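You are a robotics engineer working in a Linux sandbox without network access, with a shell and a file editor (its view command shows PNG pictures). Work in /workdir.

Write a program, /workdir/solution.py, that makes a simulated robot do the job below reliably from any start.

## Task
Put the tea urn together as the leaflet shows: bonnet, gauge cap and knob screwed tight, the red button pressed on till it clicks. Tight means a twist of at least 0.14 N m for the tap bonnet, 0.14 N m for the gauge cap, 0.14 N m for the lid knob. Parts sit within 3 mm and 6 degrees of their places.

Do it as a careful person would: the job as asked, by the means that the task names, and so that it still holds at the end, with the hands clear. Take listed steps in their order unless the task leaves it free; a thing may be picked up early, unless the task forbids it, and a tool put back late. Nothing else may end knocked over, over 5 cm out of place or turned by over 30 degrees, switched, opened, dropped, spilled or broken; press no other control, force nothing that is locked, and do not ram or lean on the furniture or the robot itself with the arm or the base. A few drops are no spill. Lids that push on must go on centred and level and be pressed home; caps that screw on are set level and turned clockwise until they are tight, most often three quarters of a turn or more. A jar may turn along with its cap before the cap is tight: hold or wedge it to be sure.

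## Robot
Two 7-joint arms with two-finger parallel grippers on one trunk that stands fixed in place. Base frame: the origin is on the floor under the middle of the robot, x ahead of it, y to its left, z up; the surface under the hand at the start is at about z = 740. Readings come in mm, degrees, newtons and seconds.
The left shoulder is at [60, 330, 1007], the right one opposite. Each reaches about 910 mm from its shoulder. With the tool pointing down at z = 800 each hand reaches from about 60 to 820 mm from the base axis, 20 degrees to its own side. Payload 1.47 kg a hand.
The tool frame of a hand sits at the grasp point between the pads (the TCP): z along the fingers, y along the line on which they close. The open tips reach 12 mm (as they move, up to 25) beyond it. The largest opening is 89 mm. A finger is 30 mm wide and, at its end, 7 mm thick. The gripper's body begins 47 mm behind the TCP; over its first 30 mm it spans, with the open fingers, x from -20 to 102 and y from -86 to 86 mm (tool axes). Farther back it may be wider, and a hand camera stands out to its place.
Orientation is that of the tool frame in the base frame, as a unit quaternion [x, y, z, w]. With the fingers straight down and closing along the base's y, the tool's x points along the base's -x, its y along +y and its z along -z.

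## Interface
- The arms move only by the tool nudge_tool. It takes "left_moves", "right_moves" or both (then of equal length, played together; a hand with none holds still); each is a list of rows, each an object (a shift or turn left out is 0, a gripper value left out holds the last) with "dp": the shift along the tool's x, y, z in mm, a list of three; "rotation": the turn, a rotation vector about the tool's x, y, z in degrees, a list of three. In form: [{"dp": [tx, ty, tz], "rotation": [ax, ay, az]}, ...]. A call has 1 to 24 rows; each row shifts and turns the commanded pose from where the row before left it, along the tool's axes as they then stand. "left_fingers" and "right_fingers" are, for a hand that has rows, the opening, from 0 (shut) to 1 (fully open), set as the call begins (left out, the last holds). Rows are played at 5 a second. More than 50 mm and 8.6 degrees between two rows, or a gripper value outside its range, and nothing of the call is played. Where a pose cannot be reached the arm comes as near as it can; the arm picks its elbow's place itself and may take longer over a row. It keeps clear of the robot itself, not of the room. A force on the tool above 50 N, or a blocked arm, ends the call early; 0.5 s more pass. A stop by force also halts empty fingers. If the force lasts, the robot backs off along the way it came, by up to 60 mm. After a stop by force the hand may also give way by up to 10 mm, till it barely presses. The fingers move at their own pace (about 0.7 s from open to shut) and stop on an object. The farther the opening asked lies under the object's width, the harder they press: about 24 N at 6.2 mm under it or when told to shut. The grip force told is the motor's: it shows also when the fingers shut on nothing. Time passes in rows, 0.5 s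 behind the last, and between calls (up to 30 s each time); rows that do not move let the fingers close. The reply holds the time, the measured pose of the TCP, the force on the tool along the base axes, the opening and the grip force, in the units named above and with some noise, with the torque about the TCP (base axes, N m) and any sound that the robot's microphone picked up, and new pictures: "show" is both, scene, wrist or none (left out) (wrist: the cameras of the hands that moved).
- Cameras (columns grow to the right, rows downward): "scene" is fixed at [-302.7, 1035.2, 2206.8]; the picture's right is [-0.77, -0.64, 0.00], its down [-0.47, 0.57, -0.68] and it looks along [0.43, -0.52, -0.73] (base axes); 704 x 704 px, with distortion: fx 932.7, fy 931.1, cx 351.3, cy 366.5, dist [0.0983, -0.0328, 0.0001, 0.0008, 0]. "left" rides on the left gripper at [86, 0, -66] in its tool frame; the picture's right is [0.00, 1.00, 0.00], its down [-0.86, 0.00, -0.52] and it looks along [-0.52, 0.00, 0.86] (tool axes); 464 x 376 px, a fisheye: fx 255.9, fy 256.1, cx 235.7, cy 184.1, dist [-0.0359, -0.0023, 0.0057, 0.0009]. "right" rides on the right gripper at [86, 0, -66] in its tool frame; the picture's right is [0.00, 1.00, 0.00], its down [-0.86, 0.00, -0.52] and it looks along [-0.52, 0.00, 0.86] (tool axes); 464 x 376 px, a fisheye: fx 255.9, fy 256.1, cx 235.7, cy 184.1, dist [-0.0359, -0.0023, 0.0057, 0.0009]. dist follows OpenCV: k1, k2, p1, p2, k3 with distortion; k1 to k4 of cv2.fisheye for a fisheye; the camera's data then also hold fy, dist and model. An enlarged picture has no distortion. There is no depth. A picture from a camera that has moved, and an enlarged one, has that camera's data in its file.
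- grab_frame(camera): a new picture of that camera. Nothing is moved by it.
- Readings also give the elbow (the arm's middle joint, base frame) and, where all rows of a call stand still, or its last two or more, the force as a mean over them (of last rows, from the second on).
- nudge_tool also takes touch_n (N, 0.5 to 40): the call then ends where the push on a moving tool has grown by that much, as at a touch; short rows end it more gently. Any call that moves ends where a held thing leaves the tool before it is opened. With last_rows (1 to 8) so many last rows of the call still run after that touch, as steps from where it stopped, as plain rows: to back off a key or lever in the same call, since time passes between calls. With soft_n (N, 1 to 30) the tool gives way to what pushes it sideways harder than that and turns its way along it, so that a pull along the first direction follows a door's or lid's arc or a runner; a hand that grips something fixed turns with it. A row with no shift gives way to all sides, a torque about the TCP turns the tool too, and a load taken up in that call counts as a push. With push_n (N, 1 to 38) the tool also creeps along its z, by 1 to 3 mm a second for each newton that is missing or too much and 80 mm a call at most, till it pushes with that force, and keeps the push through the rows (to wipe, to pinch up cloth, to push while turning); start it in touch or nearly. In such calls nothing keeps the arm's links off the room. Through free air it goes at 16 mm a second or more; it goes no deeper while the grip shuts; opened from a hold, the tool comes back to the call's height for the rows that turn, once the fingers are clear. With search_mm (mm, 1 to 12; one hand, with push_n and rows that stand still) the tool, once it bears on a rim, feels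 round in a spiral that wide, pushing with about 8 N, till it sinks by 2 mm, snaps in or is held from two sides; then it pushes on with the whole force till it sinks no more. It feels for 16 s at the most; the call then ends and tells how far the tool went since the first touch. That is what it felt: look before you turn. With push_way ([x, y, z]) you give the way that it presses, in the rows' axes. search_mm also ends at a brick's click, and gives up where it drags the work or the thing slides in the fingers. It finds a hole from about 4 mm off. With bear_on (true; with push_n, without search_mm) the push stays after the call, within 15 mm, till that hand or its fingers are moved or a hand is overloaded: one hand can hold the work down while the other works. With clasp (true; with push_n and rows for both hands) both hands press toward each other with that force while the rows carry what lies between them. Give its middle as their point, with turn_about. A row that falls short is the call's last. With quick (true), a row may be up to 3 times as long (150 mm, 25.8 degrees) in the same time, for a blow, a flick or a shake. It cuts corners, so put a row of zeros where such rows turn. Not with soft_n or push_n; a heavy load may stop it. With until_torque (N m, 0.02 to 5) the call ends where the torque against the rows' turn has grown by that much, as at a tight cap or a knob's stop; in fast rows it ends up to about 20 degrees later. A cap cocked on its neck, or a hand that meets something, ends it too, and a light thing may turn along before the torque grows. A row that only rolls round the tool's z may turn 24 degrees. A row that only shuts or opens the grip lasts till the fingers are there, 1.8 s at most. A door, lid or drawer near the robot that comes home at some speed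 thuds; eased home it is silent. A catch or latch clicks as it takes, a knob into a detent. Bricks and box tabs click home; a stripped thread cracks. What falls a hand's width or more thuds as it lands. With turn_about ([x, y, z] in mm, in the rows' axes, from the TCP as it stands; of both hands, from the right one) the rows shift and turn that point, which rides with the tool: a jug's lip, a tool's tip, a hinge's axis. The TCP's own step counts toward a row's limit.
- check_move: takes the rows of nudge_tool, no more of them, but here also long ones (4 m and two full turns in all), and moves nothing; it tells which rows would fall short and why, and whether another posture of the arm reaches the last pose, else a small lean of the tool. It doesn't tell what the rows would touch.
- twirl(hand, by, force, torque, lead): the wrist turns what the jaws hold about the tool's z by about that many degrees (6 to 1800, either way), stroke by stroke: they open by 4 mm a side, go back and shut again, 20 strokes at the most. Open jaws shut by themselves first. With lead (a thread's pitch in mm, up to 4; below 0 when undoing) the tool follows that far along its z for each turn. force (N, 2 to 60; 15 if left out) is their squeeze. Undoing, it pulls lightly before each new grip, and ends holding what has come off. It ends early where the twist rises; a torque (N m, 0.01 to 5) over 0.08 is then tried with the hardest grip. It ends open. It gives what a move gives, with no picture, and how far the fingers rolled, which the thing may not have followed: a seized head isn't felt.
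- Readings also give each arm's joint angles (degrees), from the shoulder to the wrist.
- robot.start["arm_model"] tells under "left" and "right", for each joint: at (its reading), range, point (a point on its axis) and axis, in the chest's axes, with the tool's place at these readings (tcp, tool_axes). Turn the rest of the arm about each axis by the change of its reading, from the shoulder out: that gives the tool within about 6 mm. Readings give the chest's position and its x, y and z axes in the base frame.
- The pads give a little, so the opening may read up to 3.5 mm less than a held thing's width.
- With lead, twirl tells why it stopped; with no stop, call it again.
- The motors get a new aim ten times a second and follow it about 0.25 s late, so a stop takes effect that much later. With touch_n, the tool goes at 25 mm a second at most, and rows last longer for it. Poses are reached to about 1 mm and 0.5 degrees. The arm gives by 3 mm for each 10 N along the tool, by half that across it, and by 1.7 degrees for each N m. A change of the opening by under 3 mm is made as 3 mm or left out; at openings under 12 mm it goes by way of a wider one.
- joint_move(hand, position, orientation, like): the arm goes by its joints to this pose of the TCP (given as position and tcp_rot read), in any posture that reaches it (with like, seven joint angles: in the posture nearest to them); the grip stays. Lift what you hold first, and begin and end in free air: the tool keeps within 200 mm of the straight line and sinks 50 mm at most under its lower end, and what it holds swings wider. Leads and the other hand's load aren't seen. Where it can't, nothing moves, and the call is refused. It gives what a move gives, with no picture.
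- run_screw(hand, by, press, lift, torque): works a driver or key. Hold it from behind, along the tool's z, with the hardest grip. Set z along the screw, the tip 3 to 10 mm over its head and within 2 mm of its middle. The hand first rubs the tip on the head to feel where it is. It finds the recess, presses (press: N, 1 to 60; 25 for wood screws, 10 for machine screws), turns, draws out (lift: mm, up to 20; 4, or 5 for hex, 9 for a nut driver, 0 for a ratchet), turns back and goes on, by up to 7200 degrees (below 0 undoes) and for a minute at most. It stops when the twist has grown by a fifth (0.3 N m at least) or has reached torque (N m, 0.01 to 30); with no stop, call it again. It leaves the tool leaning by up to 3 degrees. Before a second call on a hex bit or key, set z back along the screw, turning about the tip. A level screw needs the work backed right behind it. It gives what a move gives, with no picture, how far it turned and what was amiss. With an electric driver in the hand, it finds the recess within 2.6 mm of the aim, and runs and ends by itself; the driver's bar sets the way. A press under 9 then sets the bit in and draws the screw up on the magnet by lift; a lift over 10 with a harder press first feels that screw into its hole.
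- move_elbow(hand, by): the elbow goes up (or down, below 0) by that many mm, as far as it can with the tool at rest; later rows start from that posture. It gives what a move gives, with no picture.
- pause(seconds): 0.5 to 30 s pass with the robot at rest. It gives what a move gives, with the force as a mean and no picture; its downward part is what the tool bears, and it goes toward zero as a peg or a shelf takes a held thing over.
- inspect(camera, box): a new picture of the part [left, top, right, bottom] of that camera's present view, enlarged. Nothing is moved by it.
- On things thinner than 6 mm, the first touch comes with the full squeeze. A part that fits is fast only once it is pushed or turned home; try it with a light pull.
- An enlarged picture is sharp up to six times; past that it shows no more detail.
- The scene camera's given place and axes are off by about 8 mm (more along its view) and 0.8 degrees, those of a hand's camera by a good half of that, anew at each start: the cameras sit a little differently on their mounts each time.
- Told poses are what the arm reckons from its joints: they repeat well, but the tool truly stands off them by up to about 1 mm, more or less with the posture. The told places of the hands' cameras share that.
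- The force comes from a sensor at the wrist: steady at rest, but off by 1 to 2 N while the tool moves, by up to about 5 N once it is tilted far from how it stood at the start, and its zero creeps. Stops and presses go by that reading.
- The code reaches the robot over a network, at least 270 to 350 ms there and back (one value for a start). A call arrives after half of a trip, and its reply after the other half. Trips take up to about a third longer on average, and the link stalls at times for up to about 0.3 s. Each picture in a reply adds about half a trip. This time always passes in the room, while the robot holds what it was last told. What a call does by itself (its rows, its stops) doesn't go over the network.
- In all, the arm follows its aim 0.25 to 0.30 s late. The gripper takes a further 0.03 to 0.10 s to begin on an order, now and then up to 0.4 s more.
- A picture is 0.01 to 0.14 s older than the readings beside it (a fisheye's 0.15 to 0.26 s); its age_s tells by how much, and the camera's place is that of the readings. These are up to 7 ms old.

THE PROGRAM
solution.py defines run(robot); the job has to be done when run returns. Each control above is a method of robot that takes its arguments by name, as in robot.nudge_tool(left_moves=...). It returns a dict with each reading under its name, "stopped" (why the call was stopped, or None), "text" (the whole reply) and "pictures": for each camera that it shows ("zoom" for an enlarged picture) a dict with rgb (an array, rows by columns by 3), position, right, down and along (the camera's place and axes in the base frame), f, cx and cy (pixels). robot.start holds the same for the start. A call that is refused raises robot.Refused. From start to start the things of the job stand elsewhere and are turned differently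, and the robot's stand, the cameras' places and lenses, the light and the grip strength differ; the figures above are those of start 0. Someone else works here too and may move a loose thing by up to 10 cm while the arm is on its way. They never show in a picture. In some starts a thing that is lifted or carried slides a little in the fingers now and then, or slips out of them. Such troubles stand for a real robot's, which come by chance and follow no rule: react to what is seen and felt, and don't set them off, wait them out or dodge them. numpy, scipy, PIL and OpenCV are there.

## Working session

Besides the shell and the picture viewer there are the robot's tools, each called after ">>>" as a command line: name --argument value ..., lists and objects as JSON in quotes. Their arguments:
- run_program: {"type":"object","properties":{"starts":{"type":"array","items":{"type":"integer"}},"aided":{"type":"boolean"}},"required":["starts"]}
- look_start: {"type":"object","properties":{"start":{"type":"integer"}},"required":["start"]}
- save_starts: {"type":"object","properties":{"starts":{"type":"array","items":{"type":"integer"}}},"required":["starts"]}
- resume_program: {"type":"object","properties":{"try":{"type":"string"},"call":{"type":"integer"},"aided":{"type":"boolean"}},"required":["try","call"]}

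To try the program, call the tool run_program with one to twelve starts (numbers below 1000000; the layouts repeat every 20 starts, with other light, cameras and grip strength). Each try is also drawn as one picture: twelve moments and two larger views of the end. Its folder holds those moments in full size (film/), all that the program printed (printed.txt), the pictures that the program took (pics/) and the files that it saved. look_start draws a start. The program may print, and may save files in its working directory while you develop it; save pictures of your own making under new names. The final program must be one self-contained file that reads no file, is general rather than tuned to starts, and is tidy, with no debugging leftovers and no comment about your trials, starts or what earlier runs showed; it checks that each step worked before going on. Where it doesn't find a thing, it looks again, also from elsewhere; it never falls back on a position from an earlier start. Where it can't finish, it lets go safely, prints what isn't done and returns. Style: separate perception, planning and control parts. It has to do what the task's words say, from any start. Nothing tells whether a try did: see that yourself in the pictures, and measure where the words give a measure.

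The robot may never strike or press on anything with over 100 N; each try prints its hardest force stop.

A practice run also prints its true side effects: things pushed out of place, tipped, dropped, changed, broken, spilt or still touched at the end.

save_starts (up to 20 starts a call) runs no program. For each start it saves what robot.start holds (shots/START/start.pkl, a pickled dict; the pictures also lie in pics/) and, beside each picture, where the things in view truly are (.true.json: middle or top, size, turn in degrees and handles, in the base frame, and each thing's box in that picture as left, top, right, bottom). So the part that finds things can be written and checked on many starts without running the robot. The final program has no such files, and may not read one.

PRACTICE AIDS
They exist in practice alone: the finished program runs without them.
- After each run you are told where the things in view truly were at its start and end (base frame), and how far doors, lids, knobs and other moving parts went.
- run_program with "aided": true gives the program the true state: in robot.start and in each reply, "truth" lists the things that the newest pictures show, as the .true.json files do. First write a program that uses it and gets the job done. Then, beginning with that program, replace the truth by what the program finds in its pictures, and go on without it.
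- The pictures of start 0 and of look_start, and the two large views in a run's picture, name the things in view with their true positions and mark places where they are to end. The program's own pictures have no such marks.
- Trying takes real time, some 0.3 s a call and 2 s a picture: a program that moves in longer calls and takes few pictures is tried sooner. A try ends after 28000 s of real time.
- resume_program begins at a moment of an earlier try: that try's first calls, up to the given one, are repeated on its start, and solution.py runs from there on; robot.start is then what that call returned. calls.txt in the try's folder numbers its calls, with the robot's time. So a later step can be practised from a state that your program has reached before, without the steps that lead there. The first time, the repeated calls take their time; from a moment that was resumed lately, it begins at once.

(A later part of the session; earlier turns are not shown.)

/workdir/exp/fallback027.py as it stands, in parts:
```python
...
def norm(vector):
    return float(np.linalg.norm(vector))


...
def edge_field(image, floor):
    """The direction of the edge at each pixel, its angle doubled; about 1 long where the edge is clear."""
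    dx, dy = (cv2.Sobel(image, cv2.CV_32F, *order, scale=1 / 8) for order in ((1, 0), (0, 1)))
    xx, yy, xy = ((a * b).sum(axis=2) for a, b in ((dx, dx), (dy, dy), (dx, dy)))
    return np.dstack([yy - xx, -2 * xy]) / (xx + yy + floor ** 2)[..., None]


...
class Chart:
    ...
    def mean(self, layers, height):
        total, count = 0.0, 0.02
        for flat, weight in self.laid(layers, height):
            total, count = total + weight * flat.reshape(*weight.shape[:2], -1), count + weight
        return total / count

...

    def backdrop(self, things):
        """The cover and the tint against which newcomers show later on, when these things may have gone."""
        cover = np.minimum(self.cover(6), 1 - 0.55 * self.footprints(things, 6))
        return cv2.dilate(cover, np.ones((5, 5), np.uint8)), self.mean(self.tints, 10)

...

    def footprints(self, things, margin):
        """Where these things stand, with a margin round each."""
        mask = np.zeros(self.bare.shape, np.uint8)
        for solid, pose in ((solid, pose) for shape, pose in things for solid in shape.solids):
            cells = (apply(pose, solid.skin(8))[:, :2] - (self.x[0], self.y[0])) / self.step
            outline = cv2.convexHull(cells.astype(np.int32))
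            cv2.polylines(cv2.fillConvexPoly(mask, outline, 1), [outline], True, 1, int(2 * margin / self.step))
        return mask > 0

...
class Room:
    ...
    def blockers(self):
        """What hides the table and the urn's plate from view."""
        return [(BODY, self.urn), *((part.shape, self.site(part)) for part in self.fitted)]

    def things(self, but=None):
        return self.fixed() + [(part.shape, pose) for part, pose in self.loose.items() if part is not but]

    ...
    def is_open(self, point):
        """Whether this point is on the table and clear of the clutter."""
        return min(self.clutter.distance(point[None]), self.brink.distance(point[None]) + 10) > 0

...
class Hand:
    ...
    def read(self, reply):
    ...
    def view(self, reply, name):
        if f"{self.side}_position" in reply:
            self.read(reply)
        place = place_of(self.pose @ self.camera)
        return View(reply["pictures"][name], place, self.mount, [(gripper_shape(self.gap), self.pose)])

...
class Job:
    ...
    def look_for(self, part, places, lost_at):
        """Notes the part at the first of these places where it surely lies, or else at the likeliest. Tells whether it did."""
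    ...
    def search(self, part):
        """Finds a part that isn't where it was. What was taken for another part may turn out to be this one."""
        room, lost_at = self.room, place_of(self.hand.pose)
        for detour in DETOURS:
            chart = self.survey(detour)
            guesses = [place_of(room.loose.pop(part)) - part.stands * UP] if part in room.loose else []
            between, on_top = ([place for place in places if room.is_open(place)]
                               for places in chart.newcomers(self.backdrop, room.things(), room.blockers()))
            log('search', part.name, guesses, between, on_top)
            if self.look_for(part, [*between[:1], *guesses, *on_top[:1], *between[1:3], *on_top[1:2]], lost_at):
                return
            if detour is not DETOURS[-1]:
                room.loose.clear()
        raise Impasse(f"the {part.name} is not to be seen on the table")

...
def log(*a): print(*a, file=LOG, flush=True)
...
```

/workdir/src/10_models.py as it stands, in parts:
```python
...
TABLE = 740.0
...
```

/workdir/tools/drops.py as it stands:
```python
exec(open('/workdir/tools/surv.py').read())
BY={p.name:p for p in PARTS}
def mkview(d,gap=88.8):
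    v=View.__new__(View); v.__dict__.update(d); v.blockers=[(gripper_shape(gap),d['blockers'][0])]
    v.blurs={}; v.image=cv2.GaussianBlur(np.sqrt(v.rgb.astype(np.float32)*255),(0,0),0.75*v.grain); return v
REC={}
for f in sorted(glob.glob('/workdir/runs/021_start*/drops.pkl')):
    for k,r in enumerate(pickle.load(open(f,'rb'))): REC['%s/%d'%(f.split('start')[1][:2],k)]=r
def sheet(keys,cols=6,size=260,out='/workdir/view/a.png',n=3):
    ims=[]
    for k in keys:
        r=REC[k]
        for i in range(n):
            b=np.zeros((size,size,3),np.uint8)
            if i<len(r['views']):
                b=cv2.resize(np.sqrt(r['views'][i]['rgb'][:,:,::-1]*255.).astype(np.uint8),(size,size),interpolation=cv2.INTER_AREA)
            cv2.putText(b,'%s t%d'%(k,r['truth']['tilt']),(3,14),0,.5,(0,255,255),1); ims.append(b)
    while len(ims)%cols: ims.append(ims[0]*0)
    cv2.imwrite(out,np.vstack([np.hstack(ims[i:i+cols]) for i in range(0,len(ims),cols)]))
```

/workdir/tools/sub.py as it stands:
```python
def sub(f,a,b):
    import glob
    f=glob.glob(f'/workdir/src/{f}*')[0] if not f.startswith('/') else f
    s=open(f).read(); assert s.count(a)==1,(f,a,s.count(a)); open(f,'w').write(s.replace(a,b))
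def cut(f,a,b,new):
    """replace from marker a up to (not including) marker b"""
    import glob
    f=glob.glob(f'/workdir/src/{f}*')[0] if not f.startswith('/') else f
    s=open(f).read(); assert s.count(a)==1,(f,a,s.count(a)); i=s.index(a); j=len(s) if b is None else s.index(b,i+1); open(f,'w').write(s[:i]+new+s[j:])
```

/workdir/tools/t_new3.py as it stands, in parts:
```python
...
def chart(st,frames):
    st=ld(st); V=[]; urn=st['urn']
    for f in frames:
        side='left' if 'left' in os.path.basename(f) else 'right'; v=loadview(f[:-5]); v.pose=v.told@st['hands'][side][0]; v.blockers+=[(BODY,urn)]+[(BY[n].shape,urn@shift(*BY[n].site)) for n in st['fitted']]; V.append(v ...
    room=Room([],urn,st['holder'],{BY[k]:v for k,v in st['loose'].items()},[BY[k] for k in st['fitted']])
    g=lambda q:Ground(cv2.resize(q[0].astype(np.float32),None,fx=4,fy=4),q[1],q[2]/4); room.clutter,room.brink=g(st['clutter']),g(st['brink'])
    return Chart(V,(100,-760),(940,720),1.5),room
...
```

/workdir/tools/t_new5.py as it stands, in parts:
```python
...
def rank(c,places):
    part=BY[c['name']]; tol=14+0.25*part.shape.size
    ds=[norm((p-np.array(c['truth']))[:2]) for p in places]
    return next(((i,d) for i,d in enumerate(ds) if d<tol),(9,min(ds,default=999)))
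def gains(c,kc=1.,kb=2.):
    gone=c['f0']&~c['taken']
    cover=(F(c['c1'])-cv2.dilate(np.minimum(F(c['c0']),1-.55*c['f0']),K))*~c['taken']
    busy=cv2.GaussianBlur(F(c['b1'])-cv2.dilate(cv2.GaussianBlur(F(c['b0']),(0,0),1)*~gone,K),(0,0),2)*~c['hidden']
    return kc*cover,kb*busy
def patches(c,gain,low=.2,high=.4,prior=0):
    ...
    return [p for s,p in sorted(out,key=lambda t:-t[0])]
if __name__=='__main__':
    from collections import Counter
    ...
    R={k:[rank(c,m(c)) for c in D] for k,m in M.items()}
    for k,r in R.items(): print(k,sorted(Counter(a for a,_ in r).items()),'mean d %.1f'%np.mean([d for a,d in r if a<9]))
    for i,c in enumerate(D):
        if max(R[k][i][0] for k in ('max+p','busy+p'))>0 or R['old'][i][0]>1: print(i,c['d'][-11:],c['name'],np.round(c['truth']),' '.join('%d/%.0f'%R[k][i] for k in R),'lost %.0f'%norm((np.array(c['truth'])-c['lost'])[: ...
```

```bash
cd /workdir; cat src/30_planning.py
```

```text
# ======================================================================================
# Planning: postures, clearance and grasps
# ======================================================================================

SAFE = 22.0   # a grasp that costs more than this is near the end of the arm's reach or near other things
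PLAY, SIDE_PLAY, TIGHT_PLAY = 20.0, 11.0, 5.0   # how much wider the fingers open than a part that stands, lies, or is hemmed in
SIDE_RISE = CARRYING = 60.0   # how high a fallen part is lifted, and how high any part is carried at least


class Arm:
    """The kinematics of one arm, always with the elbow straight up."""

    def __init__(self, start, side):
        model = start["arm_model"][side]
        chest = shift(*start["chest position"])
        chest[:3, :3] = np.array(start["chest axes"], float).T
        self.sign = 1 if side == "left" else -1
        self.home, self.limits = np.array(model["at"]), np.array(model["range"])
        self.points, self.axes = apply(chest, model["point"]), unit(np.array(model["axis"]) @ chest[:3, :3].T)
        self.tool = shift(*apply(chest, model["tcp"]))
        self.tool[:3, :3] = Rotation.from_matrix(chest[:3, :3] @ np.array(model["tool_axes"]).T).as_matrix()
        self.shoulder = self.points[0]

    def forward(self, joints):
        """The tool's pose, and a point on each joint's axis with that axis."""
        turns = Rotation.from_rotvec(self.axes * np.radians(joints - self.home)[:, None]).as_matrix()
        chain, points, axes = np.eye(4), np.empty((7, 3)), np.empty((7, 3))
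        for i, (point, axis, link) in enumerate(zip(self.points, self.axes, turns)):
            points[i], axes[i] = chain[:3, :3] @ point + chain[:3, 3], chain[:3, :3] @ axis
            chain[:3, 3] += chain[:3, :3] @ (point - link @ point)
            chain[:3, :3] = chain[:3, :3] @ link
        return chain @ self.tool, points, axes

    def bearing(self, point):
        return math.degrees(math.atan2(point[1] - self.shoulder[1], point[0] - self.shoulder[0]))

    def solve(self, pose, margin=4.0, bend=0.0):
        """Joint angles for this pose of the tool, or None where it is near a limit or bends the elbow too little."""
        free = [0, 1, 3, 4, 5, 6]
        joints = np.array([-self.sign * self.bearing(place_of(pose)), 5, 0, 95, 0, 85, 0.0])
        tool, _, axes = self.forward(joints)
        joints[6] = math.degrees(math.atan2(np.cross(tool[:3, 0], pose[:3, 0]) @ axes[6], tool[:3, 0] @ pose[:3, 0]))
        for _ in range(25):
            tool, points, axes = self.forward(joints)
            miss = np.r_[(pose - tool)[:3, 3] / 300, cv2.Rodrigues(pose[:3, :3] @ tool[:3, :3].T)[0].ravel()]
            if norm(miss) < 1e-3:
                joints[6] = wrap(joints[6])
                spare = np.minimum(joints - self.limits[:, 0], self.limits[:, 1] - joints)
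                return joints if spare.min() > margin and joints[3] > max(24 + margin, bend) else None
            slopes = np.vstack([np.cross(axes, tool[:3, 3] - points).T / 300, axes.T])[:, free]
            step = np.degrees(np.linalg.solve(slopes.T @ slopes + 1e-3 * np.eye(6), slopes.T @ miss))
            joints[free] += step * min(1.0, 30 / abs(step).max())
        return None

    def arc(self, start, end, count=9):
        """Poses of the tool while the joints go straight from one posture to another."""
        return [self.forward(joints)[0] for joints in np.linspace(start, end, count)]

    def forearm(self, joints):
        """Middles of balls that cover the arm from the elbow to the gripper. The wrist sits in a fork on its outer side."""
        tool, points, axes = self.forward(joints)
        wrist, fork = points[5], 55 * self.sign * axes[5]
        back = axes[4] * np.sign(axes[4] @ (points[3] - wrist))
        corners = [points[3], wrist + 290 * back, wrist + 210 * back, wrist + 130 * back, wrist + 60 * back + fork,
                   wrist + fork, wrist - 0.15 * fork, *apply(tool, [(0, 0, -285), (0, 0, -215)])]
        return np.vstack([np.linspace(first, last, 3) for first, last in zip(corners, corners[1:])])

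    def strain(self, joints):
        """Grows as the arm comes near full stretch or the end of a joint's range, or folds onto its shoulder."""
        spare = np.minimum(joints - self.limits[:, 0], self.limits[:, 1] - joints)
        folded = joints[3] > 162 and abs(joints[4]) > 70
        return float(np.sum(np.maximum(0, 1 - spare / 30) ** 2) * 10 + max(0.0, 55 - joints[3]) / 2
                     + abs(joints[4]) / 15 + 40 * folded)


@dataclass
class Room:
    """What is known to stand where."""
    stand: list                                 # shapes and poses of the robot's own fixed parts
    urn: np.ndarray = None
    holder: np.ndarray = None
    loose: dict = field(default_factory=dict)   # part: pose
    fitted: list = field(default_factory=list)
    clutter: Ground = None                      # things that are no part of the job
    brink: Ground = None                        # the table's edges

    def site(self, part):
        return self.urn @ shift(*part.site)

    def ceiling(self):
        """Above this height the air is free everywhere."""
        return TABLE + 25 + max([270] + [part.site[2] + part.height for part in self.fitted])

    def fixed(self):
        """Shapes and poses of the urn, of the parts in it, and of the tube's holder."""
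        things = [(URN, self.urn), (HOLDER, self.holder), *((part.shape, self.site(part)) for part in self.fitted)]
        return [(shape, pose) for shape, pose in things if pose is not None]

    def blockers(self):
        """What hides the table and the urn's plate from view."""
        return [(BODY, self.urn), *((part.shape, self.site(part)) for part in self.fitted)]

    def things(self, but=None):
        return self.fixed() + [(part.shape, pose) for part, pose in self.loose.items() if part is not but]

    def around(self, point, but=None):
        """The things that may hide this point from a hand's camera."""
        return [(shape, pose) for shape, pose in self.things(but) if norm((place_of(pose) - point)[:2]) < shape.size + 80]

    def ground_at(self, point):
        """The point over this one that lies on the table or on something flat."""
        points = [np.array([*point[:2], TABLE + rise]) for rise in range(14)]
        return next((trial for trial in points if clearance(self.things(), trial[None] + 0.5 * UP, 1.0) > 0), points[0])

    def is_open(self, point):
        """Whether this point is on the table and clear of the clutter."""
        return min(self.clutter.distance(point[None]), self.brink.distance(point[None]) + 10) > 0

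    def crowding(self, points):
        """Grows as these points come near the clutter."""
        low = points[points[:, 2] < TABLE + 290]
        gaps = self.clutter.distance(low) + 0.22 * (low[:, 2] - TABLE)
        return (max(0.0, 45 - gaps.min(initial=45)) / 10) ** 2


def clearance(things, points, enough):
    """How far these points stay from the things; it tells no more than enough."""
    for shape, pose in things:
        near = points[np.linalg.norm(points - pose[:3, 3], axis=1) < shape.size + enough]
        if len(near):
            enough = min(enough, shape.distance(apply(inverse(pose), near)).min())
    return enough


def leeway(arm, room, joints, points, but):
    """How far the forearm and these points of the hand stay from all known things."""
    things = room.things(but)
    return min(clearance(things + room.stand, points, 30.0), clearance(things, arm.forearm(joints), 80.0) - 50)


@dataclass
class Plan:
    """How one hand takes a part and where it lets it go."""
    side: str
    width: float
    play: float              # by how much the fingers open wider than that as they come down
    in_part: np.ndarray
    grasp: np.ndarray
    release: np.ndarray
    risk: float              # the cost of taking the part
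    cost: float
    final: bool = True       # if not, the part is set down on the table, from where it can be taken better

    @property
    def opening(self):
        return min(FULL_OPENING, self.width + self.play)


def is_upright(pose):
    return tilt_of(pose) < 30


def tips_over(pitch):
    """The pose of the finger tips when they reach down to the origin. A leaning hand holds things nearer the pads' lower corner."""
    pad = np.clip(pitch / 2.5, -12, 12)
    return shift(z=(PAD_HALF_WIDTH - 2 - abs(pad)) * math.sin(math.radians(abs(pitch)))) @ attitude(0, pitch) @ shift(x=-pad)


def grasp_in_part(part, grip, pitch):
    """The tool's pose in the part's frame."""
    return shift(*grip, part.floor) @ tips_over(pitch) @ shift(z=-tip_reach(part.width))


def look_height(part):
    """How far above its grasp the hand stops to look at a part."""
    return part.height - part.floor + 22 + 0.6 * part.radius


def start_height(part, pose):
    """From how far above the hand comes straight down to a part at this pose."""
    return look_height(part) if is_upright(pose) else SIDE_RISE


def hover_pose(part, tool):
    """Where the hand holds a part to look at it and its gates, given the tool's pose with the part at its site."""
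    away = unit(-tool[:3, 0] * (1, 1, 0))
    return shift(*(part.hover + part.aside * away)) @ tool


def pose_cost(arm, room, tools, skin, part, margin):
    """The cost of the hand's way through these poses, the lowest first, or None if it can't be done."""
    postures = [arm.solve(tool, 8.0) for tool in tools]
    if any(joints is None or abs(postures[0][6] - joints[6]) > 90 for joints in postures):
        return None
    points = np.vstack([apply(tool, skin) for tool in tools])
    clear = leeway(arm, room, postures[0], points, part)
    if clear < margin:
        return None
    crowding = room.crowding(points) + room.crowding(arm.forearm(postures[0]) - 50 * UP)
    return max(map(arm.strain, postures)) + 60 / clear + abs(postures[0][6]) / 60 + crowding


def cheapest(arm, room, part, in_part, ways, skin, margin):
    """Cost and first pose of the best of these ways from which the hand can also rise with the part."""
    costs = [(pose_cost(arm, room, tools, skin, part, margin), tools) for tools in ways]
    body = np.vstack([skin, apply(inverse(in_part), part.skin)])
    for cost, tools in sorted((pair for pair in costs if pair[0] is not None), key=lambda pair: pair[0]):
        if way_up(arm, room, tools[-1], body, part):
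            return cost, tools[0]
    return None, None


def plan_release(arm, room, part, in_part):
    """The best pose of the tool with the part at its site."""
    skin = hand_shape(part.width + 8).skin(12)
    if part.oblong:
        yaws = [0]
    elif part.site[:2] == TAP:
        yaws = [arm.sign * yaw for yaw in (10, 25, 40)]
    else:
        yaws = range(0, 360, 20)
    tools = [room.site(part) @ turn(z=yaw) @ in_part for yaw in yaws]
    ways = [[*(shift(z=rise) @ tool for rise in np.linspace(part.drop, part.over - part.site[2], 3)),
             hover_pose(part, tool), shift(*part.entry) @ hover_pose(part, tool)] for tool in tools]
    return cheapest(arm, room, part, in_part, ways, skin[skin[:, 2] < -20], 0.5)


def plan_pick(arm, room, part, in_part, pose, step=15):
    """The best pose of the tool on the part where it stands at this pose."""
    skin = hand_shape(part.width + PLAY).skin(12)
    tools = [pose @ turn(z=yaw) @ in_part for yaw in range(0, 360, 180 if part.oblong else step)]
    ways = [[shift(z=rise) @ tool for rise in np.linspace(0, look_height(part) + 5, 3)] for tool in tools
            if apply(tool, skin)[:, 2].min() > TABLE + 0.6]
    return cheapest(arm, room, part, in_part, ways, skin, 4.0)


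def grasps(arms, part, pose, pitches):
    """Each hand that is near enough, with each way of holding the part and the cost of choosing these."""
    for (side, arm), pitch, grip in itertools.product(arms.items(), pitches, part.grips):
        beyond = -arm.sign * pose[1, 3]
        if beyond < 230 and norm(place_of(pose) - arm.shoulder) < 950:
            yield side, grasp_in_part(part, grip, pitch), abs(pitch) / (1.5 if part.thread else 3) + max(0.0, beyond) / 15


def plan_direct(arms, room, part, pose):
    """Ways to bring a part from this pose to its site, the best first."""
    plans = []
    for side, in_part, cost in grasps(arms, part, pose, part.pitches):
        risk, grasp = plan_pick(arms[side], room, part, in_part, pose)
        more, release = (None, None) if grasp is None else plan_release(arms[side], room, part, in_part)
        if release is not None:
            plans.append(Plan(side, part.width, PLAY, in_part, grasp, release, risk, risk + cost + more))
    return sorted(plans, key=lambda plan: plan.cost)


def free_places(room, part, radius):
    """Places on the open table with this much room round them, the handiest first."""
    places = np.array(list(itertools.product(range(280, 700, 20), range(-480, 481, 20), [TABLE])))
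    places = places[np.minimum(room.clutter.distance(places) - 25, room.brink.distance(places)) > radius + 15]
    things = room.things(part) + [(URN, room.urn @ shift(z=-200))]
    gaps = [shape.distance(apply(inverse(pose), places + height * UP)) for shape, pose in things for height in (3, 40)]
    spare = np.minimum(np.min(gaps, axis=0) - radius, 90)
    order = np.argsort(0.15 * abs(places[:, 1]) + 0.15 * abs(places[:, 0] - 450) - spare)
    chosen = []
    for place in places[order][spare[order] > 15]:
        if len(chosen) < 14 and all(norm(place - other) > 50 for other in chosen):
            chosen.append(place)
    return chosen


def is_free(room, part, points):
    """Whether these points of a part lie on the open table, with room round them."""
    edges = min(room.clutter.distance(points).min() - 25, room.brink.distance(points).min())
    return min(edges, clearance(room.things(part), points, 16.0)) > 15


def free_spots(room, part):
    """Poses on the open table at which a part could be stood, the handiest first."""
    yaws = range(0, 180, 30) if part.oblong else (0,)
    return [shift(*place) @ turn(z=yaw) for place in free_places(room, part, max(part.radius, part.height / 2)) for yaw in yaws]


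def plan_relay(arms, room, part):
    """Ways to set a part down where a hand can take it well, the best first."""
    pose, picks, plans = room.loose[part], [], []
    for side, in_part, cost in grasps(arms, part, pose, (0, 12, 24, 36, -12, -24, -36)):
        risk, grasp = plan_pick(arms[side], room, part, in_part, pose, 10)
        if grasp is not None:
            picks.append(Plan(side, part.width, PLAY, in_part, grasp, None, risk, risk + cost, final=False))
    for spot in free_spots(room, part) if picks else ():
        if not any(plan.risk < SAFE for plan in plan_direct(arms, room, part, spot)):
            continue
        for pick in picks:
            more, release = plan_pick(arms[pick.side], room, part, pick.in_part, spot)
            if release is not None and more < SAFE:
                plans.append(replace(pick, release=release, cost=pick.cost + more))
< truncated lines 299-347 >
...itch, tilt in ways
            if abs((pose @ attitude(spin))[2, 1]) < 0.25 and (pose @ attitude(spin, pitch))[2, 2] < -0.3]
    return sorted(filter(None, (side_hold(part, pose, *way) for way in ways)), key=lambda hold: hold.cost)


def pinches(part, pose):
    """Holds that take a part just as it lies, anywhere along it and from any side, the cheapest first."""
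    skin, middle, holds = apply(pose, part.shape.skin(4)), apply(pose, (0, 0, part.height / 2)), []
    passed = np.vstack([skin - rise * UP for rise in (0, 6, 12, 24)])
    end = shift(*-middle[:2], TABLE - skin[:, 2].min()) @ pose
    stations = spaced(6, part.height - 6, 20) if part.height > 30 and not is_upright(pose) else [part.height / 2]
    for station, yaw, pitch in itertools.product(stations, range(0, 360, 15), (0, 20, -20, 35, -35, 50, -50)):
        point = apply(pose, (0, 0, station))
        tips = shift(*point[:2], max(skin[:, 2].min() + 2.5, point[2] - 8)) @ turn(z=yaw_of(pose) + yaw) @ tips_over(pitch)
        x, y, z = apply(inverse(tips), passed).T
        between = y[(abs(x) < PAD_HALF_WIDTH + 3) & (z < 2) & (z > -45)]
        if len(between) and np.ptp(between) < FULL_OPENING - 6:
            width = float(np.ptp(between))
            tool, hand = tips @ shift(0, between.min() + width / 2, -tip_reach(width / 2)), hand_shape(width + 2)
            if headroom(tool, hand.skin(200)) > 0 and hand.distance(apply(inverse(tool), apply(pose, part.skin))).min() > 0:
                askew = min(yaw % 90, -yaw % 90) * (part.oblong or 45 < tilt_of(pose) < 135)
                cost = norm(point - middle) / 15 + (pitch / 25) ** 2 + width / 8 + askew / 5
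                holds.append(Hold(cost, width, inverse(pose) @ tool, end))
    return sorted(holds, key=lambda hold: hold.cost)


def leaning_cost(arm, room, part, tool, opening):
    """The cost of a pose in which the hand may lean low over the table; infinite if it can't be taken."""
    skin = hand_shape(min(opening, FULL_OPENING)).skin(12)
    cost = pose_cost(arm, room, [shift(z=rise) @ tool for rise in np.linspace(0, SIDE_RISE, 3)], skin, part, 1.5)
    if cost is None or (tilt_of(tool) < 160 and room.crowding(apply(tool, skin[skin[:, 2] < -30])) > 8):
        return math.inf
    forearm = arm.forearm(arm.solve(tool))
    free = min(clearance(room.stand, forearm[6:], 80.0), forearm[:, 2].min() - TABLE) > 60
    return cost if free and way_up(arm, room, shift(z=SIDE_RISE) @ tool, skin, part) else math.inf


def plan_lay_down(arm, room, part, hold):
    """Where to let a part go on the open table. If it doesn't stand yet, the hand has to be able to go on from there."""
    def cost_at(pose, hold):
        return leaning_cost(arm, room, part, pose @ hold.in_part, hold.width + SIDE_PLAY)

    points = apply(hold.end, part.skin)
    rests = shift(z=TABLE - points[:, 2].min()) @ hold.end
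    onward = side_holds(part, rests, (0, part.tipping))[:5] if 60 < tilt_of(rests) < 120 else []
    for place in free_places(room, part, min(40.0, norm(np.ptp(points[:, :2], axis=0)) / 2)):
        spots = [shift(*place[:2]) @ turn(z=yaw) for yaw in range(0, 360, 30) if place[1] * arm.sign > -150]
        spots = [spot for spot in spots if is_free(room, part, apply(spot, points))]
        for cost, spot in sorted(((cost_at(spot @ hold.end, hold), spot) for spot in spots), key=lambda pair: pair[0]):
            if cost < SAFE and (not onward or any(cost_at(spot @ rests, other) < SAFE for other in onward)):
                return cost, spot @ hold.end @ hold.in_part
    return None, None


def plan_holds(arms, room, part, pose, holds, limit, play=SIDE_PLAY, final=False):
    """Ways to go on with a part by the best of those holds whose risk is under the limit, the best first."""
    picks, plans = [], []
    for hold, (side, arm) in itertools.product(holds, arms.items()):
        if len(picks) < 12 and pose[1, 3] * arm.sign > -230:
            risk = leaning_cost(arm, room, part, pose @ hold.in_part, hold.width + play)
            if risk < limit:
                picks.append((Plan(side, hold.width, play, hold.in_part, pose @ hold.in_part, None, risk, risk + hold.cost, final), hold))
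    for pick, hold in sorted(picks, key=lambda pair: pair[0].cost)[:3]:
        arm = arms[pick.side]
        more, release = plan_release(arm, room, part, hold.in_part) if final else plan_lay_down(arm, room, part, hold)
        if release is not None:
            plans.append(replace(pick, release=release, cost=pick.cost + more))
    return sorted(plans, key=lambda plan: plan.cost)


def plan_righting(arms, room, part):
    """Safe ways to turn a fallen part upright, or else part of the way.

    The tube can't be stood on the table, so it goes to its site in the hold in which it was turned.
    """
    pose = room.loose[part]
    poses = [pose, pose @ about((0, 0, part.height / 2), turn(x=180))] if part.either_way else [pose]
    upright = (0,) if part.stands else (0, part.tipping / 2, part.tipping)
    for tilts in [upright, *((tilt,) for tilt in sorted(part.tilts)[1:] if tilt < tilt_of(pose) - 20)]:
        final = bool(part.stands) and tilts is upright
        plans = [plan for way in poses for plan in plan_holds(arms, room, part, way, side_holds(part, way, tilts), SAFE, final=final)]
        if plans:
            return sorted(plans, key=lambda plan: plan.cost)
    return []


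def plan_rescue(arms, room, part):
    """Ways to take a part out of a tight spot and put it in the open just as it lies."""
    pose = room.loose[part]
    holds = pinches(part, pose)
    return plan_holds(arms, room, part, pose, holds, math.inf) or plan_holds(arms, room, part, pose, holds, math.inf, TIGHT_PLAY)


def plan_part(arms, room, part):
    """Ways to go on with a part, the best first. One that is awkward to take is first set down elsewhere."""
    if not is_upright(room.loose[part]):
        return plan_righting(arms, room, part) or plan_rescue(arms, room, part)
    plans = plan_direct(arms, room, part, room.loose[part])
    if not part.stands and not any(plan.risk < SAFE for plan in plans):
        relays = plan_relay(arms, room, part)
        plans = sorted(plans + relays, key=lambda plan: plan.risk + (0 if plan.final else 8))
    return plans or plan_rescue(arms, room, part)


def looks_from(arm, room, point, height):
    """Up to three poses at this height from which the hand sees a point on the table well, from sides that lie far apart."""
    skin, choices, looks = hand_shape(FULL_OPENING).skin(20), [], {}
    for yaw, pitch in itertools.product(range(0, 360, 30), (0, 25)):
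        tool = shift(*point[:2], TABLE) @ attitude(yaw, pitch) @ shift(z=-height)
        cost = pose_cost(arm, room, [tool], skin, None, 12.0)
        if cost is not None and cost < 1.5 * SAFE and room.crowding(apply(tool, skin)) < 2 and way_up(arm, room, tool, skin):
            choices.append((cost + pitch / 5, yaw, tool))
    for _, yaw, tool in sorted(choices, key=lambda choice: choice[0]):
        if len(looks) < 3 and all(abs(wrap(yaw - other)) >= 90 for other in looks):
            looks[yaw] = tool
    return sorted(looks.values(), key=lambda tool: arm.solve(tool)[6])


def plan_looks(arms, room, point, height):
    """The hand that sees a point on the table from the most sides, and its poses: higher up where there is too little room."""
    choices = [(side, looks_from(arm, room, point, height + rise)) for rise in (0, 70) for side, arm in
               sorted(arms.items(), key=lambda pair: -point[1] * pair[1].sign) if point[1] * arm.sign > -120]
    return next((choice for choice in choices if len(choice[1]) > 1), max(choices, key=lambda choice: len(choice[1])))


def plan_stroke(arm, room, part, tool, axis):
    """The angles, from this pose, between which the hand can turn about a part that it screws on."""
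    skin = hand_shape(part.width + 10).skin(12)
    skin = skin[skin[:, 2] < -20]

    def limit(step):
        angle, joints = 0, arm.solve(tool, 1.0)
        while joints is not None and abs(angle) < 330:
            pose = about(axis, turn(z=angle + step)) @ tool
            ahead = arm.solve(pose, 12.0)
            if ahead is None or abs(ahead - joints).max() > 20:
                break
            if leeway(arm, room, ahead, apply(shift(z=-part.thread) @ pose, skin), part) < 3:
                break
            angle, joints = angle + step, ahead
        return angle

    return limit(5), limit(-5)


def foot_pose(facing, point, height, fulcrum=None):
    """A part's pose with its foot at this height over a point: upright, or on the line to a fulcrum."""
    pose = shift(*point[:2], TABLE + height) @ turn(z=facing)
    if fulcrum is None:
        return pose
    lean = turn(*np.degrees(np.cross(UP, unit(fulcrum - point))))
    return about(point, lean) @ pose


def descent(first, last, marks):
    """Heights on the way down: in short steps near the marks, where a touch is likely."""
    heights = [first]
    while heights[-1] > last:
        near = any(-3 < heights[-1] - mark < 8 for mark in marks)
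        heights.append(max(last, heights[-1] - (1.0 if near else 4.0)))
    return heights


# Where to try when a part comes down on an edge. Pictures are least sure along x, the way to the camera.
PECKS = [(0, 0), (-1, 0), (1, 0), (-0.5, -0.9), (0.5, 0.9), (-0.5, 0.9), (0.5, -0.9), (-2, 0), (2, 0),
         (1.5, 0.9), (-1.5, -0.9), (1.5, -0.9), (-1.5, 0.9), (0, 1.8), (0, -1.8)]
SIDE_PECKS = [(0, 0), (0, 1), (0, -1), (0, 2), (0, -2), (0, 3), (0, -3)]


def can_rise(room, pose, body, height):
    """Whether nothing overhangs the hand for this far up."""
    return all(clearance(room.fixed(), apply(shift(z=rise) @ pose, body), 6.0) > 5 for rise in spaced(0, height, 25) if rise > 12)


def way_up(arm, room, pose, body, but=None, wary=True):
    """Poses from this one to above the ceiling: straight up, and sideways where the arm's reach ends or something overhangs."""
    way, bend = [pose], 31.0 * wary
    need = room.ceiling() - apply(pose, body)[:, 2].min()
    if need <= 0:
        return way
    if arm.solve(shift(z=need) @ pose, 1.0, bend) is not None and (not wary or can_rise(room, pose, body, need)):
        return [pose, shift(z=need) @ pose]
    for rise in np.diff(spaced(0, need, 30)):
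        choices = []
        for aside in 0, 15, 30, 50:
            for row in circle(aside, rise, step=aside / 2)[:, :3] if aside else [rise * UP]:
                trial = shift(*row) @ way[-1]
                joints = arm.solve(trial, 1.0, bend)
                if joints is not None:
                    points = np.vstack([apply(blend(way[-1], trial, share), body) for share in (0.5, 1)])
                    choices.append((leeway(arm, room, joints, points, but) - room.crowding(points), trial))
            if choices and max(clear for clear, _ in choices) > 8:
                break
        else:
            return None
        way.append(max(choices, key=lambda choice: choice[0] + arm.solve(choice[1], 1.0)[3] / 2)[1])
    return way


def way_across(arm, room, first, last, body, depth=0):
    """Joint moves between two poses above the ceiling, with stops where one move would stray."""
    start, end = arm.solve(first, 1.0), arm.solve(last, 1.0)
    if start is not None and end is not None and depth < 2:
        poses = arm.arc(start, end)
        sag = room.ceiling() - min(apply(pose, body)[:, 2].min() for pose in poses)
        if sag > 10 or norm((poses[4] - blend(first, last, 0.5))[:3, 3]) > 120:
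            halfway = way_up(arm, room, poses[4], body)
            if halfway:
                return (way_across(arm, room, first, halfway[-1], body, depth + 1)
                        + way_across(arm, room, halfway[-1], last, body, depth + 1))
    return [(last, end)]


def plan_route(arm, room, here, body, goal, last_body):
    """The way to a goal: poses up to the free air, joint moves across it, and poses down again."""
    up, down = (way_up(arm, room, *end) or way_up(arm, room, *end, wary=False) for end in ((here, body), (goal, last_body)))
    if up is None or down is None or arm.solve(goal, 1.0) is None:
        return None
    across = way_across(arm, room, up[-1], down[-1], body) if mismatch(up[-1], down[-1]) > 0.1 else []
    return up[1:], across, down[-2::-1]


def least_height(room, points, margin):
    """How low over the table these points can come down from the ceiling, keeping this margin."""
    things, height = room.things() + room.stand, room.ceiling() - TABLE
    points = points + (TABLE - points[:, 2].min()) * UP
    for lower in spaced(height, CARRYING, 20)[1:]:
        if clearance(things, points + lower * UP, margin) < margin or room.crowding(points + lower * UP):
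            break
        height = lower
    return height


def hops(arm, way, postures, slack):
    """Joint moves that follow a way of poses, straying from each by no more than its slack."""
    strays = [norm((pose - passed)[:3, 3]) for pose, passed in zip(way, arm.arc(postures[0], postures[-1], len(way)))] / slack
    worst = int(np.argmax(strays))
    if strays[worst] < 1 or worst in (0, len(way) - 1):
        return [(way[-1], postures[-1])]
    return [hop for half in (slice(worst + 1), slice(worst, None)) for hop in hops(arm, way[half], postures[half], slack[half])]


def plan_carry(arm, room, here, goal, body):
    """A route like the above that is no higher than the things on the way ask for, or None if the arm can't follow it."""
    start, end = arm.solve(here, 1.0), arm.solve(goal, 1.0)
    if start is None or end is None:
        return None
    way = arm.arc(start, end, 3 + int(mismatch(here, goal) / 15))
    clouds = np.array([apply(pose, body) for pose in way])
    gone = np.r_[0, np.cumsum(np.linalg.norm(np.diff(clouds[..., :2], axis=0), axis=2).max(axis=1))]
    lows = clouds[..., 2].min(axis=1) - TABLE
    margins = np.minimum(30, 2 + 0.3 * np.minimum(gone, gone[-1] - gone))
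    needs = np.array([lows[0], *map(least_height, itertools.repeat(room), clouds[1:-1], margins[1:-1]), lows[-1]])
    heights = np.max(needs - 1.5 * np.maximum(abs(gone[:, None] - gone) - 25, 0), axis=1)
    way = [shift(z=height - low) @ pose for pose, height, low in zip(way, heights, lows)]
    postures = [arm.solve(pose, 1.0, 31.0) for pose in way]
    if any(joints is None or clearance(room.things(), arm.forearm(joints), 80.0) < 55 for joints in postures):
        return None
    if not (can_rise(room, here, body, heights[0] - lows[0]) and can_rise(room, goal, body, heights[-1] - lows[-1])):
        return None
    return way[:1], hops(arm, way, postures, 1 + (margins + heights - needs) / 2), [goal]


def within_reach(arm, pose):
    """This pose, drawn towards the shoulder as far as the arm needs it to be."""
    inward = unit((arm.shoulder - place_of(pose)) * (1, 1, 0))
    trials = (shift(*(way * inward)) @ pose for way in range(0, 200, 15))
    return next((trial for trial in trials if arm.solve(trial) is not None), None)
```

```bash
cd /workdir; cat > tools/t_new6.py <<'E'
src=open('/workdir/tools/t_new5.py').read(); exec(src[:src.index("if __name__")])
from collections import Counter
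def dedupe(P,d=25):
    out=[]
    for p in P:
        if all(norm((p-q)[:2])>d for q in out): out.append(p)
    return out
def combo(c,order):
    cov,busy=gains(c); U=patches(c,np.maximum(cov,busy),prior=100); C=patches(c,cov,prior=100); B=patches(c,busy,prior=100); G=c['guess']
    return dedupe(eval(order))[:6]
M={'old':lambda c:c['old']}
for o in ['U[:1]+G+U[1:]','U[:1]+G+C[:1]+U[1:]','U[:1]+C[:1]+G+U[1:]','C[:1]+G+B[:1]+C[1:2]+B[1:2]+C[2:3]','B[:1]+G+C[:1]+B[1:2]+C[1:2]+B[2:3]','U[:1]+G+C[:1]+U[1:2]+C[1:2]+U[2:]']: M[o]=lambda c,o=o:combo(c,o)
R={k:[rank(c,m(c)) for c in D] for k,m in M.items()}
for k,r in R.items(): print(k,sorted(Counter(a for a,_ in r).items()),'mean d %.1f'%np.mean([d for a,d in r if a<9]))
for i,c in enumerate(D):
    if max(R[k][i][0] for k in list(R)[1:])>1: print(i,c['d'][-11:],c['name'],np.round(c['truth']),' '.join('%d/%.0f'%R[k][i] for k in R),'lost %.0f'%norm((np.array(c['truth'])-c['lost'])[:2]) if c['lost'] else '')
E
timeout 500 python3 tools/t_new6.py | head -60
```

```text
old [(0, 56), (1, 19), (2, 5), (3, 4), (9, 11)] mean d 10.5
U[:1]+G+U[1:] [(0, 58), (1, 25), (2, 2), (3, 1), (9, 9)] mean d 10.6
U[:1]+G+C[:1]+U[1:] [(0, 58), (1, 26), (2, 4), (3, 1), (9, 6)] mean d 11.2
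U[:1]+C[:1]+G+U[1:] [(0, 58), (1, 22), (2, 8), (3, 1), (9, 6)] mean d 11.2
C[:1]+G+B[:1]+C[1:2]+B[1:2]+C[2:3] [(0, 63), (1, 19), (3, 2), (4, 3), (9, 8)] mean d 10.5
B[:1]+G+C[:1]+B[1:2]+C[1:2]+B[2:3] [(0, 55), (1, 28), (2, 2), (9, 10)] mean d 11.1
U[:1]+G+C[:1]+U[1:2]+C[1:2]+U[2:] [(0, 58), (1, 26), (2, 4), (3, 1), (9, 6)] mean d 11.2
2 022_start28 tap bonnet [ 515. -184.  757.] 3/8 2/9 2/9 2/9 4/8 9/538 2/9 lost 459
3 022_start28 tap bonnet [ 515. -184.  757.] 3/8 2/8 2/8 2/8 4/8 9/570 2/8 lost 461
4 022_start28 tap bonnet [ 515. -184.  757.] 3/8 3/9 3/9 3/9 4/8 9/571 3/9 lost 674
7 022_start29 gauge tube [ 598. -419.  839.] 1/17 1/17 1/17 2/17 1/17 1/17 1/17 lost 18
16 022_start29 gauge tube [ 598. -419.  839.] 1/17 1/17 1/17 2/17 1/17 1/17 1/17 lost 17
25 022_start32 drip grid [200. 133. 744.] 0/14 9/42 1/14 1/14 0/14 1/14 1/14 lost 154
26 022_start32 drip grid [200. 133. 744.] 0/15 9/38 1/15 1/15 0/15 1/15 1/15 lost 154
27 022_start32 drip grid [200. 133. 744.] 0/14 9/63 1/14 1/14 0/14 1/14 1/14 lost 154
60 024_start21 tap bonnet [1029.  -34.  757.] 9/636 9/516 9/516 9/516 9/516 9/516 9/516 lost 524
61 024_start21 tap bonnet [1029.  -34.  757.] 9/654 9/446 9/446 9/446 9/515 9/517 9/446 lost 524
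62 024_start21 tap bonnet [1029.  -34.  757.] 9/162 9/143 9/143 9/143 9/162 9/162 9/143 lost 524
66 024_start23 drip pan [ 491. -209.  762.] 0/22 0/26 0/26 0/26 0/22 9/30 0/26 lost 47
71 024_start25 lid knob [ 478. -518.  777.] 9/681 1/6 2/6 2/6 3/6 2/6 2/6 lost 24
72 024_start25 lid knob [ 478. -518.  777.] 1/11 1/11 1/11 2/11 1/11 1/11 1/11 lost 24
73 024_start25 lid knob [ 478. -518.  777.] 9/235 1/9 2/9 2/9 3/9 2/9 2/9 lost 24
80 025_start55 gauge tube [ 234. -104.  746.] 9/70 9/416 9/70 9/70 9/70 9/70 9/70 lost 67
81 025_start55 gauge tube [ 235. -104.  746.] 9/70 9/415 9/70 9/70 9/70 9/70 9/70 lost 86
82 025_start55 gauge tube [ 236. -104.  746.] 9/68 9/414 9/68 9/68 9/68 9/68 9/68 lost 82
83 025_start62 gauge tube [ 597. -316.  822.] 1/2 1/2 1/2 2/2 1/2 1/2 1/2 lost 1
93 027_start73 pump stem [422 323 756] 9/902 0/36 0/36 0/36 9/57 0/36 0/36 lost 99
94 027_start73 pump stem [422 323 756] 9/559 0/33 0/33 0/33 9/50 0/33 0/33 lost 99
```

```bash
cd /workdir; cp -r src src_old10; python3 - <<'E'
exec(open('/workdir/tools/sub.py').read())
cut('20','    def backdrop(self, things):','    def footprints(self, things, margin):','''    def busyness(self):
        """For each spot just over the table, how clearly the views show an edge there."""
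        return self.mean([np.linalg.norm(edge_field(view.image, 4 * view.noise), axis=2) for view in self.views], 10)[..., 0]

    def backdrop(self, things):
        """What newcomers show against later on: the table's cover, its edges, and where these things stand."""
        return self.cover(6), cv2.GaussianBlur(self.busyness(), (0, 0), 1), self.footprints(things, 6)

    def patches(self, gain, near):
        """The middles of the patches that have a high gain, those first that are clear and near this point."""
        new = cv2.morphologyEx((gain > 0.2).astype(np.uint8), cv2.MORPH_OPEN, np.ones((3, 3), np.uint8))
        count, labels = cv2.connectedComponents(cv2.morphologyEx(new, cv2.MORPH_CLOSE, np.ones((11, 11), np.uint8)))
        found = []
        for patch in (labels == number for number in range(1, count)):
            if gain[patch].max() > 0.4:
                column, row = cv2.minAreaRect(cv2.findNonZero(patch.astype(np.uint8)))[0]
                middle = np.array([self.x[0] + column * self.step, self.y[0] + row * self.step, TABLE])
                found.append((np.sum(gain[patch] ** 4) * math.exp(-norm((middle - near)[:2]) / 100), middle))
        return [middle for _, middle in sorted(found, key=lambda pair: -pair[0])]

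    def newcomers(self, backdrop, things, blockers, near):
        """Where something new shows in any way, even on top of these things, and where it covers the table between them."""
        cover, busyness, stood = backdrop
        taken, hidden = self.footprints(things, 3), self.footprints(blockers, 6)
        cover, busyness = (cv2.dilate(layer, np.ones((5, 5), np.uint8))
                           for layer in (np.minimum(cover, 1 - 0.55 * stood.astype(np.float32)), busyness * (taken | ~stood)))
        covered = (self.cover(6) - cover) * ~taken
        busier = cv2.GaussianBlur(self.busyness() - busyness, (0, 0), 2) * ~hidden
        return self.patches(np.maximum(covered, 2 * busier), near), self.patches(covered, near)

''')
cut('50','            between, on_top = (','                return\n','''            changed, covered = ([place for place in places if room.is_open(place)]
                                for places in chart.newcomers(self.backdrop, room.things(), room.blockers(), lost_at))
            log('search', part.name, guesses, changed, covered)
            if self.look_for(part, apart([*changed[:1], *guesses, *covered[:1], *changed[1:4]], 25), lost_at):
''')
E
grep -n "^def \|^class " src/00_geometry.py; sed -n 1,110p src/00_geometry.py
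```

```text
23:def shift(x=0.0, y=0.0, z=0.0):
29:def turn(x=0.0, y=0.0, z=0.0):
36:def nudge(values):
41:def about(point, pose):
46:def inverse(pose):
50:def apply(pose, points):
54:def place_of(pose):
58:def rotation_of(pose):
62:def yaw_of(pose):
66:def tilt_of(pose):
70:def wrap(angle, period=360.0):
74:def norm(vector):
78:def unit(vectors):
82:def blend(first, second, share):
89:def mismatch(first, second):
94:def line(first, last, step, swivel=8.0):
100:def retrace(poses, step):
105:def attitude(yaw, pitch=0.0):
111:class Tube:
138:class Block:
155:class Puck:
183:class Ground:
199:def spaced(first, last, step):
203:def circle(radius, z, at=(0.0, 0.0), step=None):
211:def segment(first, last):
218:def rectangle(x, y, z):
223:def uprights(xs, ys, z):
228:class Shape:
"""Puts the tea urn together in the leaflet's order.

Parts of this file: geometry, models, perception, planning, control, the job.
Units are mm, degrees, newtons and N m. A pose is a 4 x 4 matrix in the base frame.
"""
import itertools
import math
from dataclasses import dataclass, field, replace
from functools import cached_property

import cv2
import numpy as np
from scipy.optimize import linear_sum_assignment
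from scipy.spatial.transform import Rotation

# ======================================================================================
# Geometry
# ======================================================================================

UP = np.array([0.0, 0.0, 1.0])


def shift(x=0.0, y=0.0, z=0.0):
    pose = np.eye(4)
    pose[:3, 3] = x, y, z
    return pose


def turn(x=0.0, y=0.0, z=0.0):
    """The turn given by a rotation vector in degrees."""
    pose = np.eye(4)
    pose[:3, :3] = cv2.Rodrigues(np.radians([x, y, z]))[0]
    return pose


def nudge(values):
    """The pose of six values: a shift and a rotation vector."""
    return shift(*values[:3]) @ turn(*values[3:6])


def about(point, pose):
    """The same motion with this point for its origin."""
    return shift(*point) @ pose @ shift(*np.negative(point))


def inverse(pose):
    return np.linalg.inv(pose)


def apply(pose, points):
    return np.asarray(points, float) @ pose[:3, :3].T + pose[:3, 3]


def place_of(pose):
    return pose[:3, 3].copy()


def rotation_of(pose):
    return np.degrees(Rotation.from_matrix(pose[:3, :3]).as_rotvec())


def yaw_of(pose):
    return math.degrees(math.atan2(pose[1, 0], pose[0, 0]))


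def tilt_of(pose):
    return math.degrees(math.acos(np.clip(pose[2, 2], -1, 1)))


def wrap(angle, period=360.0):
    return (angle + period / 2) % period - period / 2


def norm(vector):
    return float(np.linalg.norm(vector))


def unit(vectors):
    return vectors / (np.linalg.norm(vectors, axis=-1, keepdims=True) + 1e-12)


def blend(first, second, share):
    """The pose that lies this share of the straight way from one pose to another."""
    pose = first @ turn(*(share * rotation_of(inverse(first) @ second)))
    pose[:3, 3] = (1 - share) * first[:3, 3] + share * second[:3, 3]
    return pose


def mismatch(first, second):
    """How far two poses are apart, a degree counting as a millimetre and a half."""
    return max(norm((first - second)[:3, 3]), 1.5 * norm(rotation_of(inverse(first) @ second)))


def line(first, last, step, swivel=8.0):
    """Poses along the straight way, at most a step and a swivel apart, the first left out."""
    count = math.ceil(max(norm((last - first)[:3, 3]) / step, norm(rotation_of(inverse(first) @ last)) / swivel, 1))
    return [blend(first, last, (i + 1) / count) for i in range(count)]


def retrace(poses, step):
    """Poses along the way through these ones, at most a step apart, the first left out."""
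    return [pose for first, last in zip(poses, poses[1:]) for pose in line(first, last, step)]


def attitude(yaw, pitch=0.0):
    """Fingers down. At yaw 0 the camera is on the robot's side; pitch leans the hand to that side."""
    return turn(z=yaw) @ turn(y=180 - pitch)


@dataclass(frozen=True)
```

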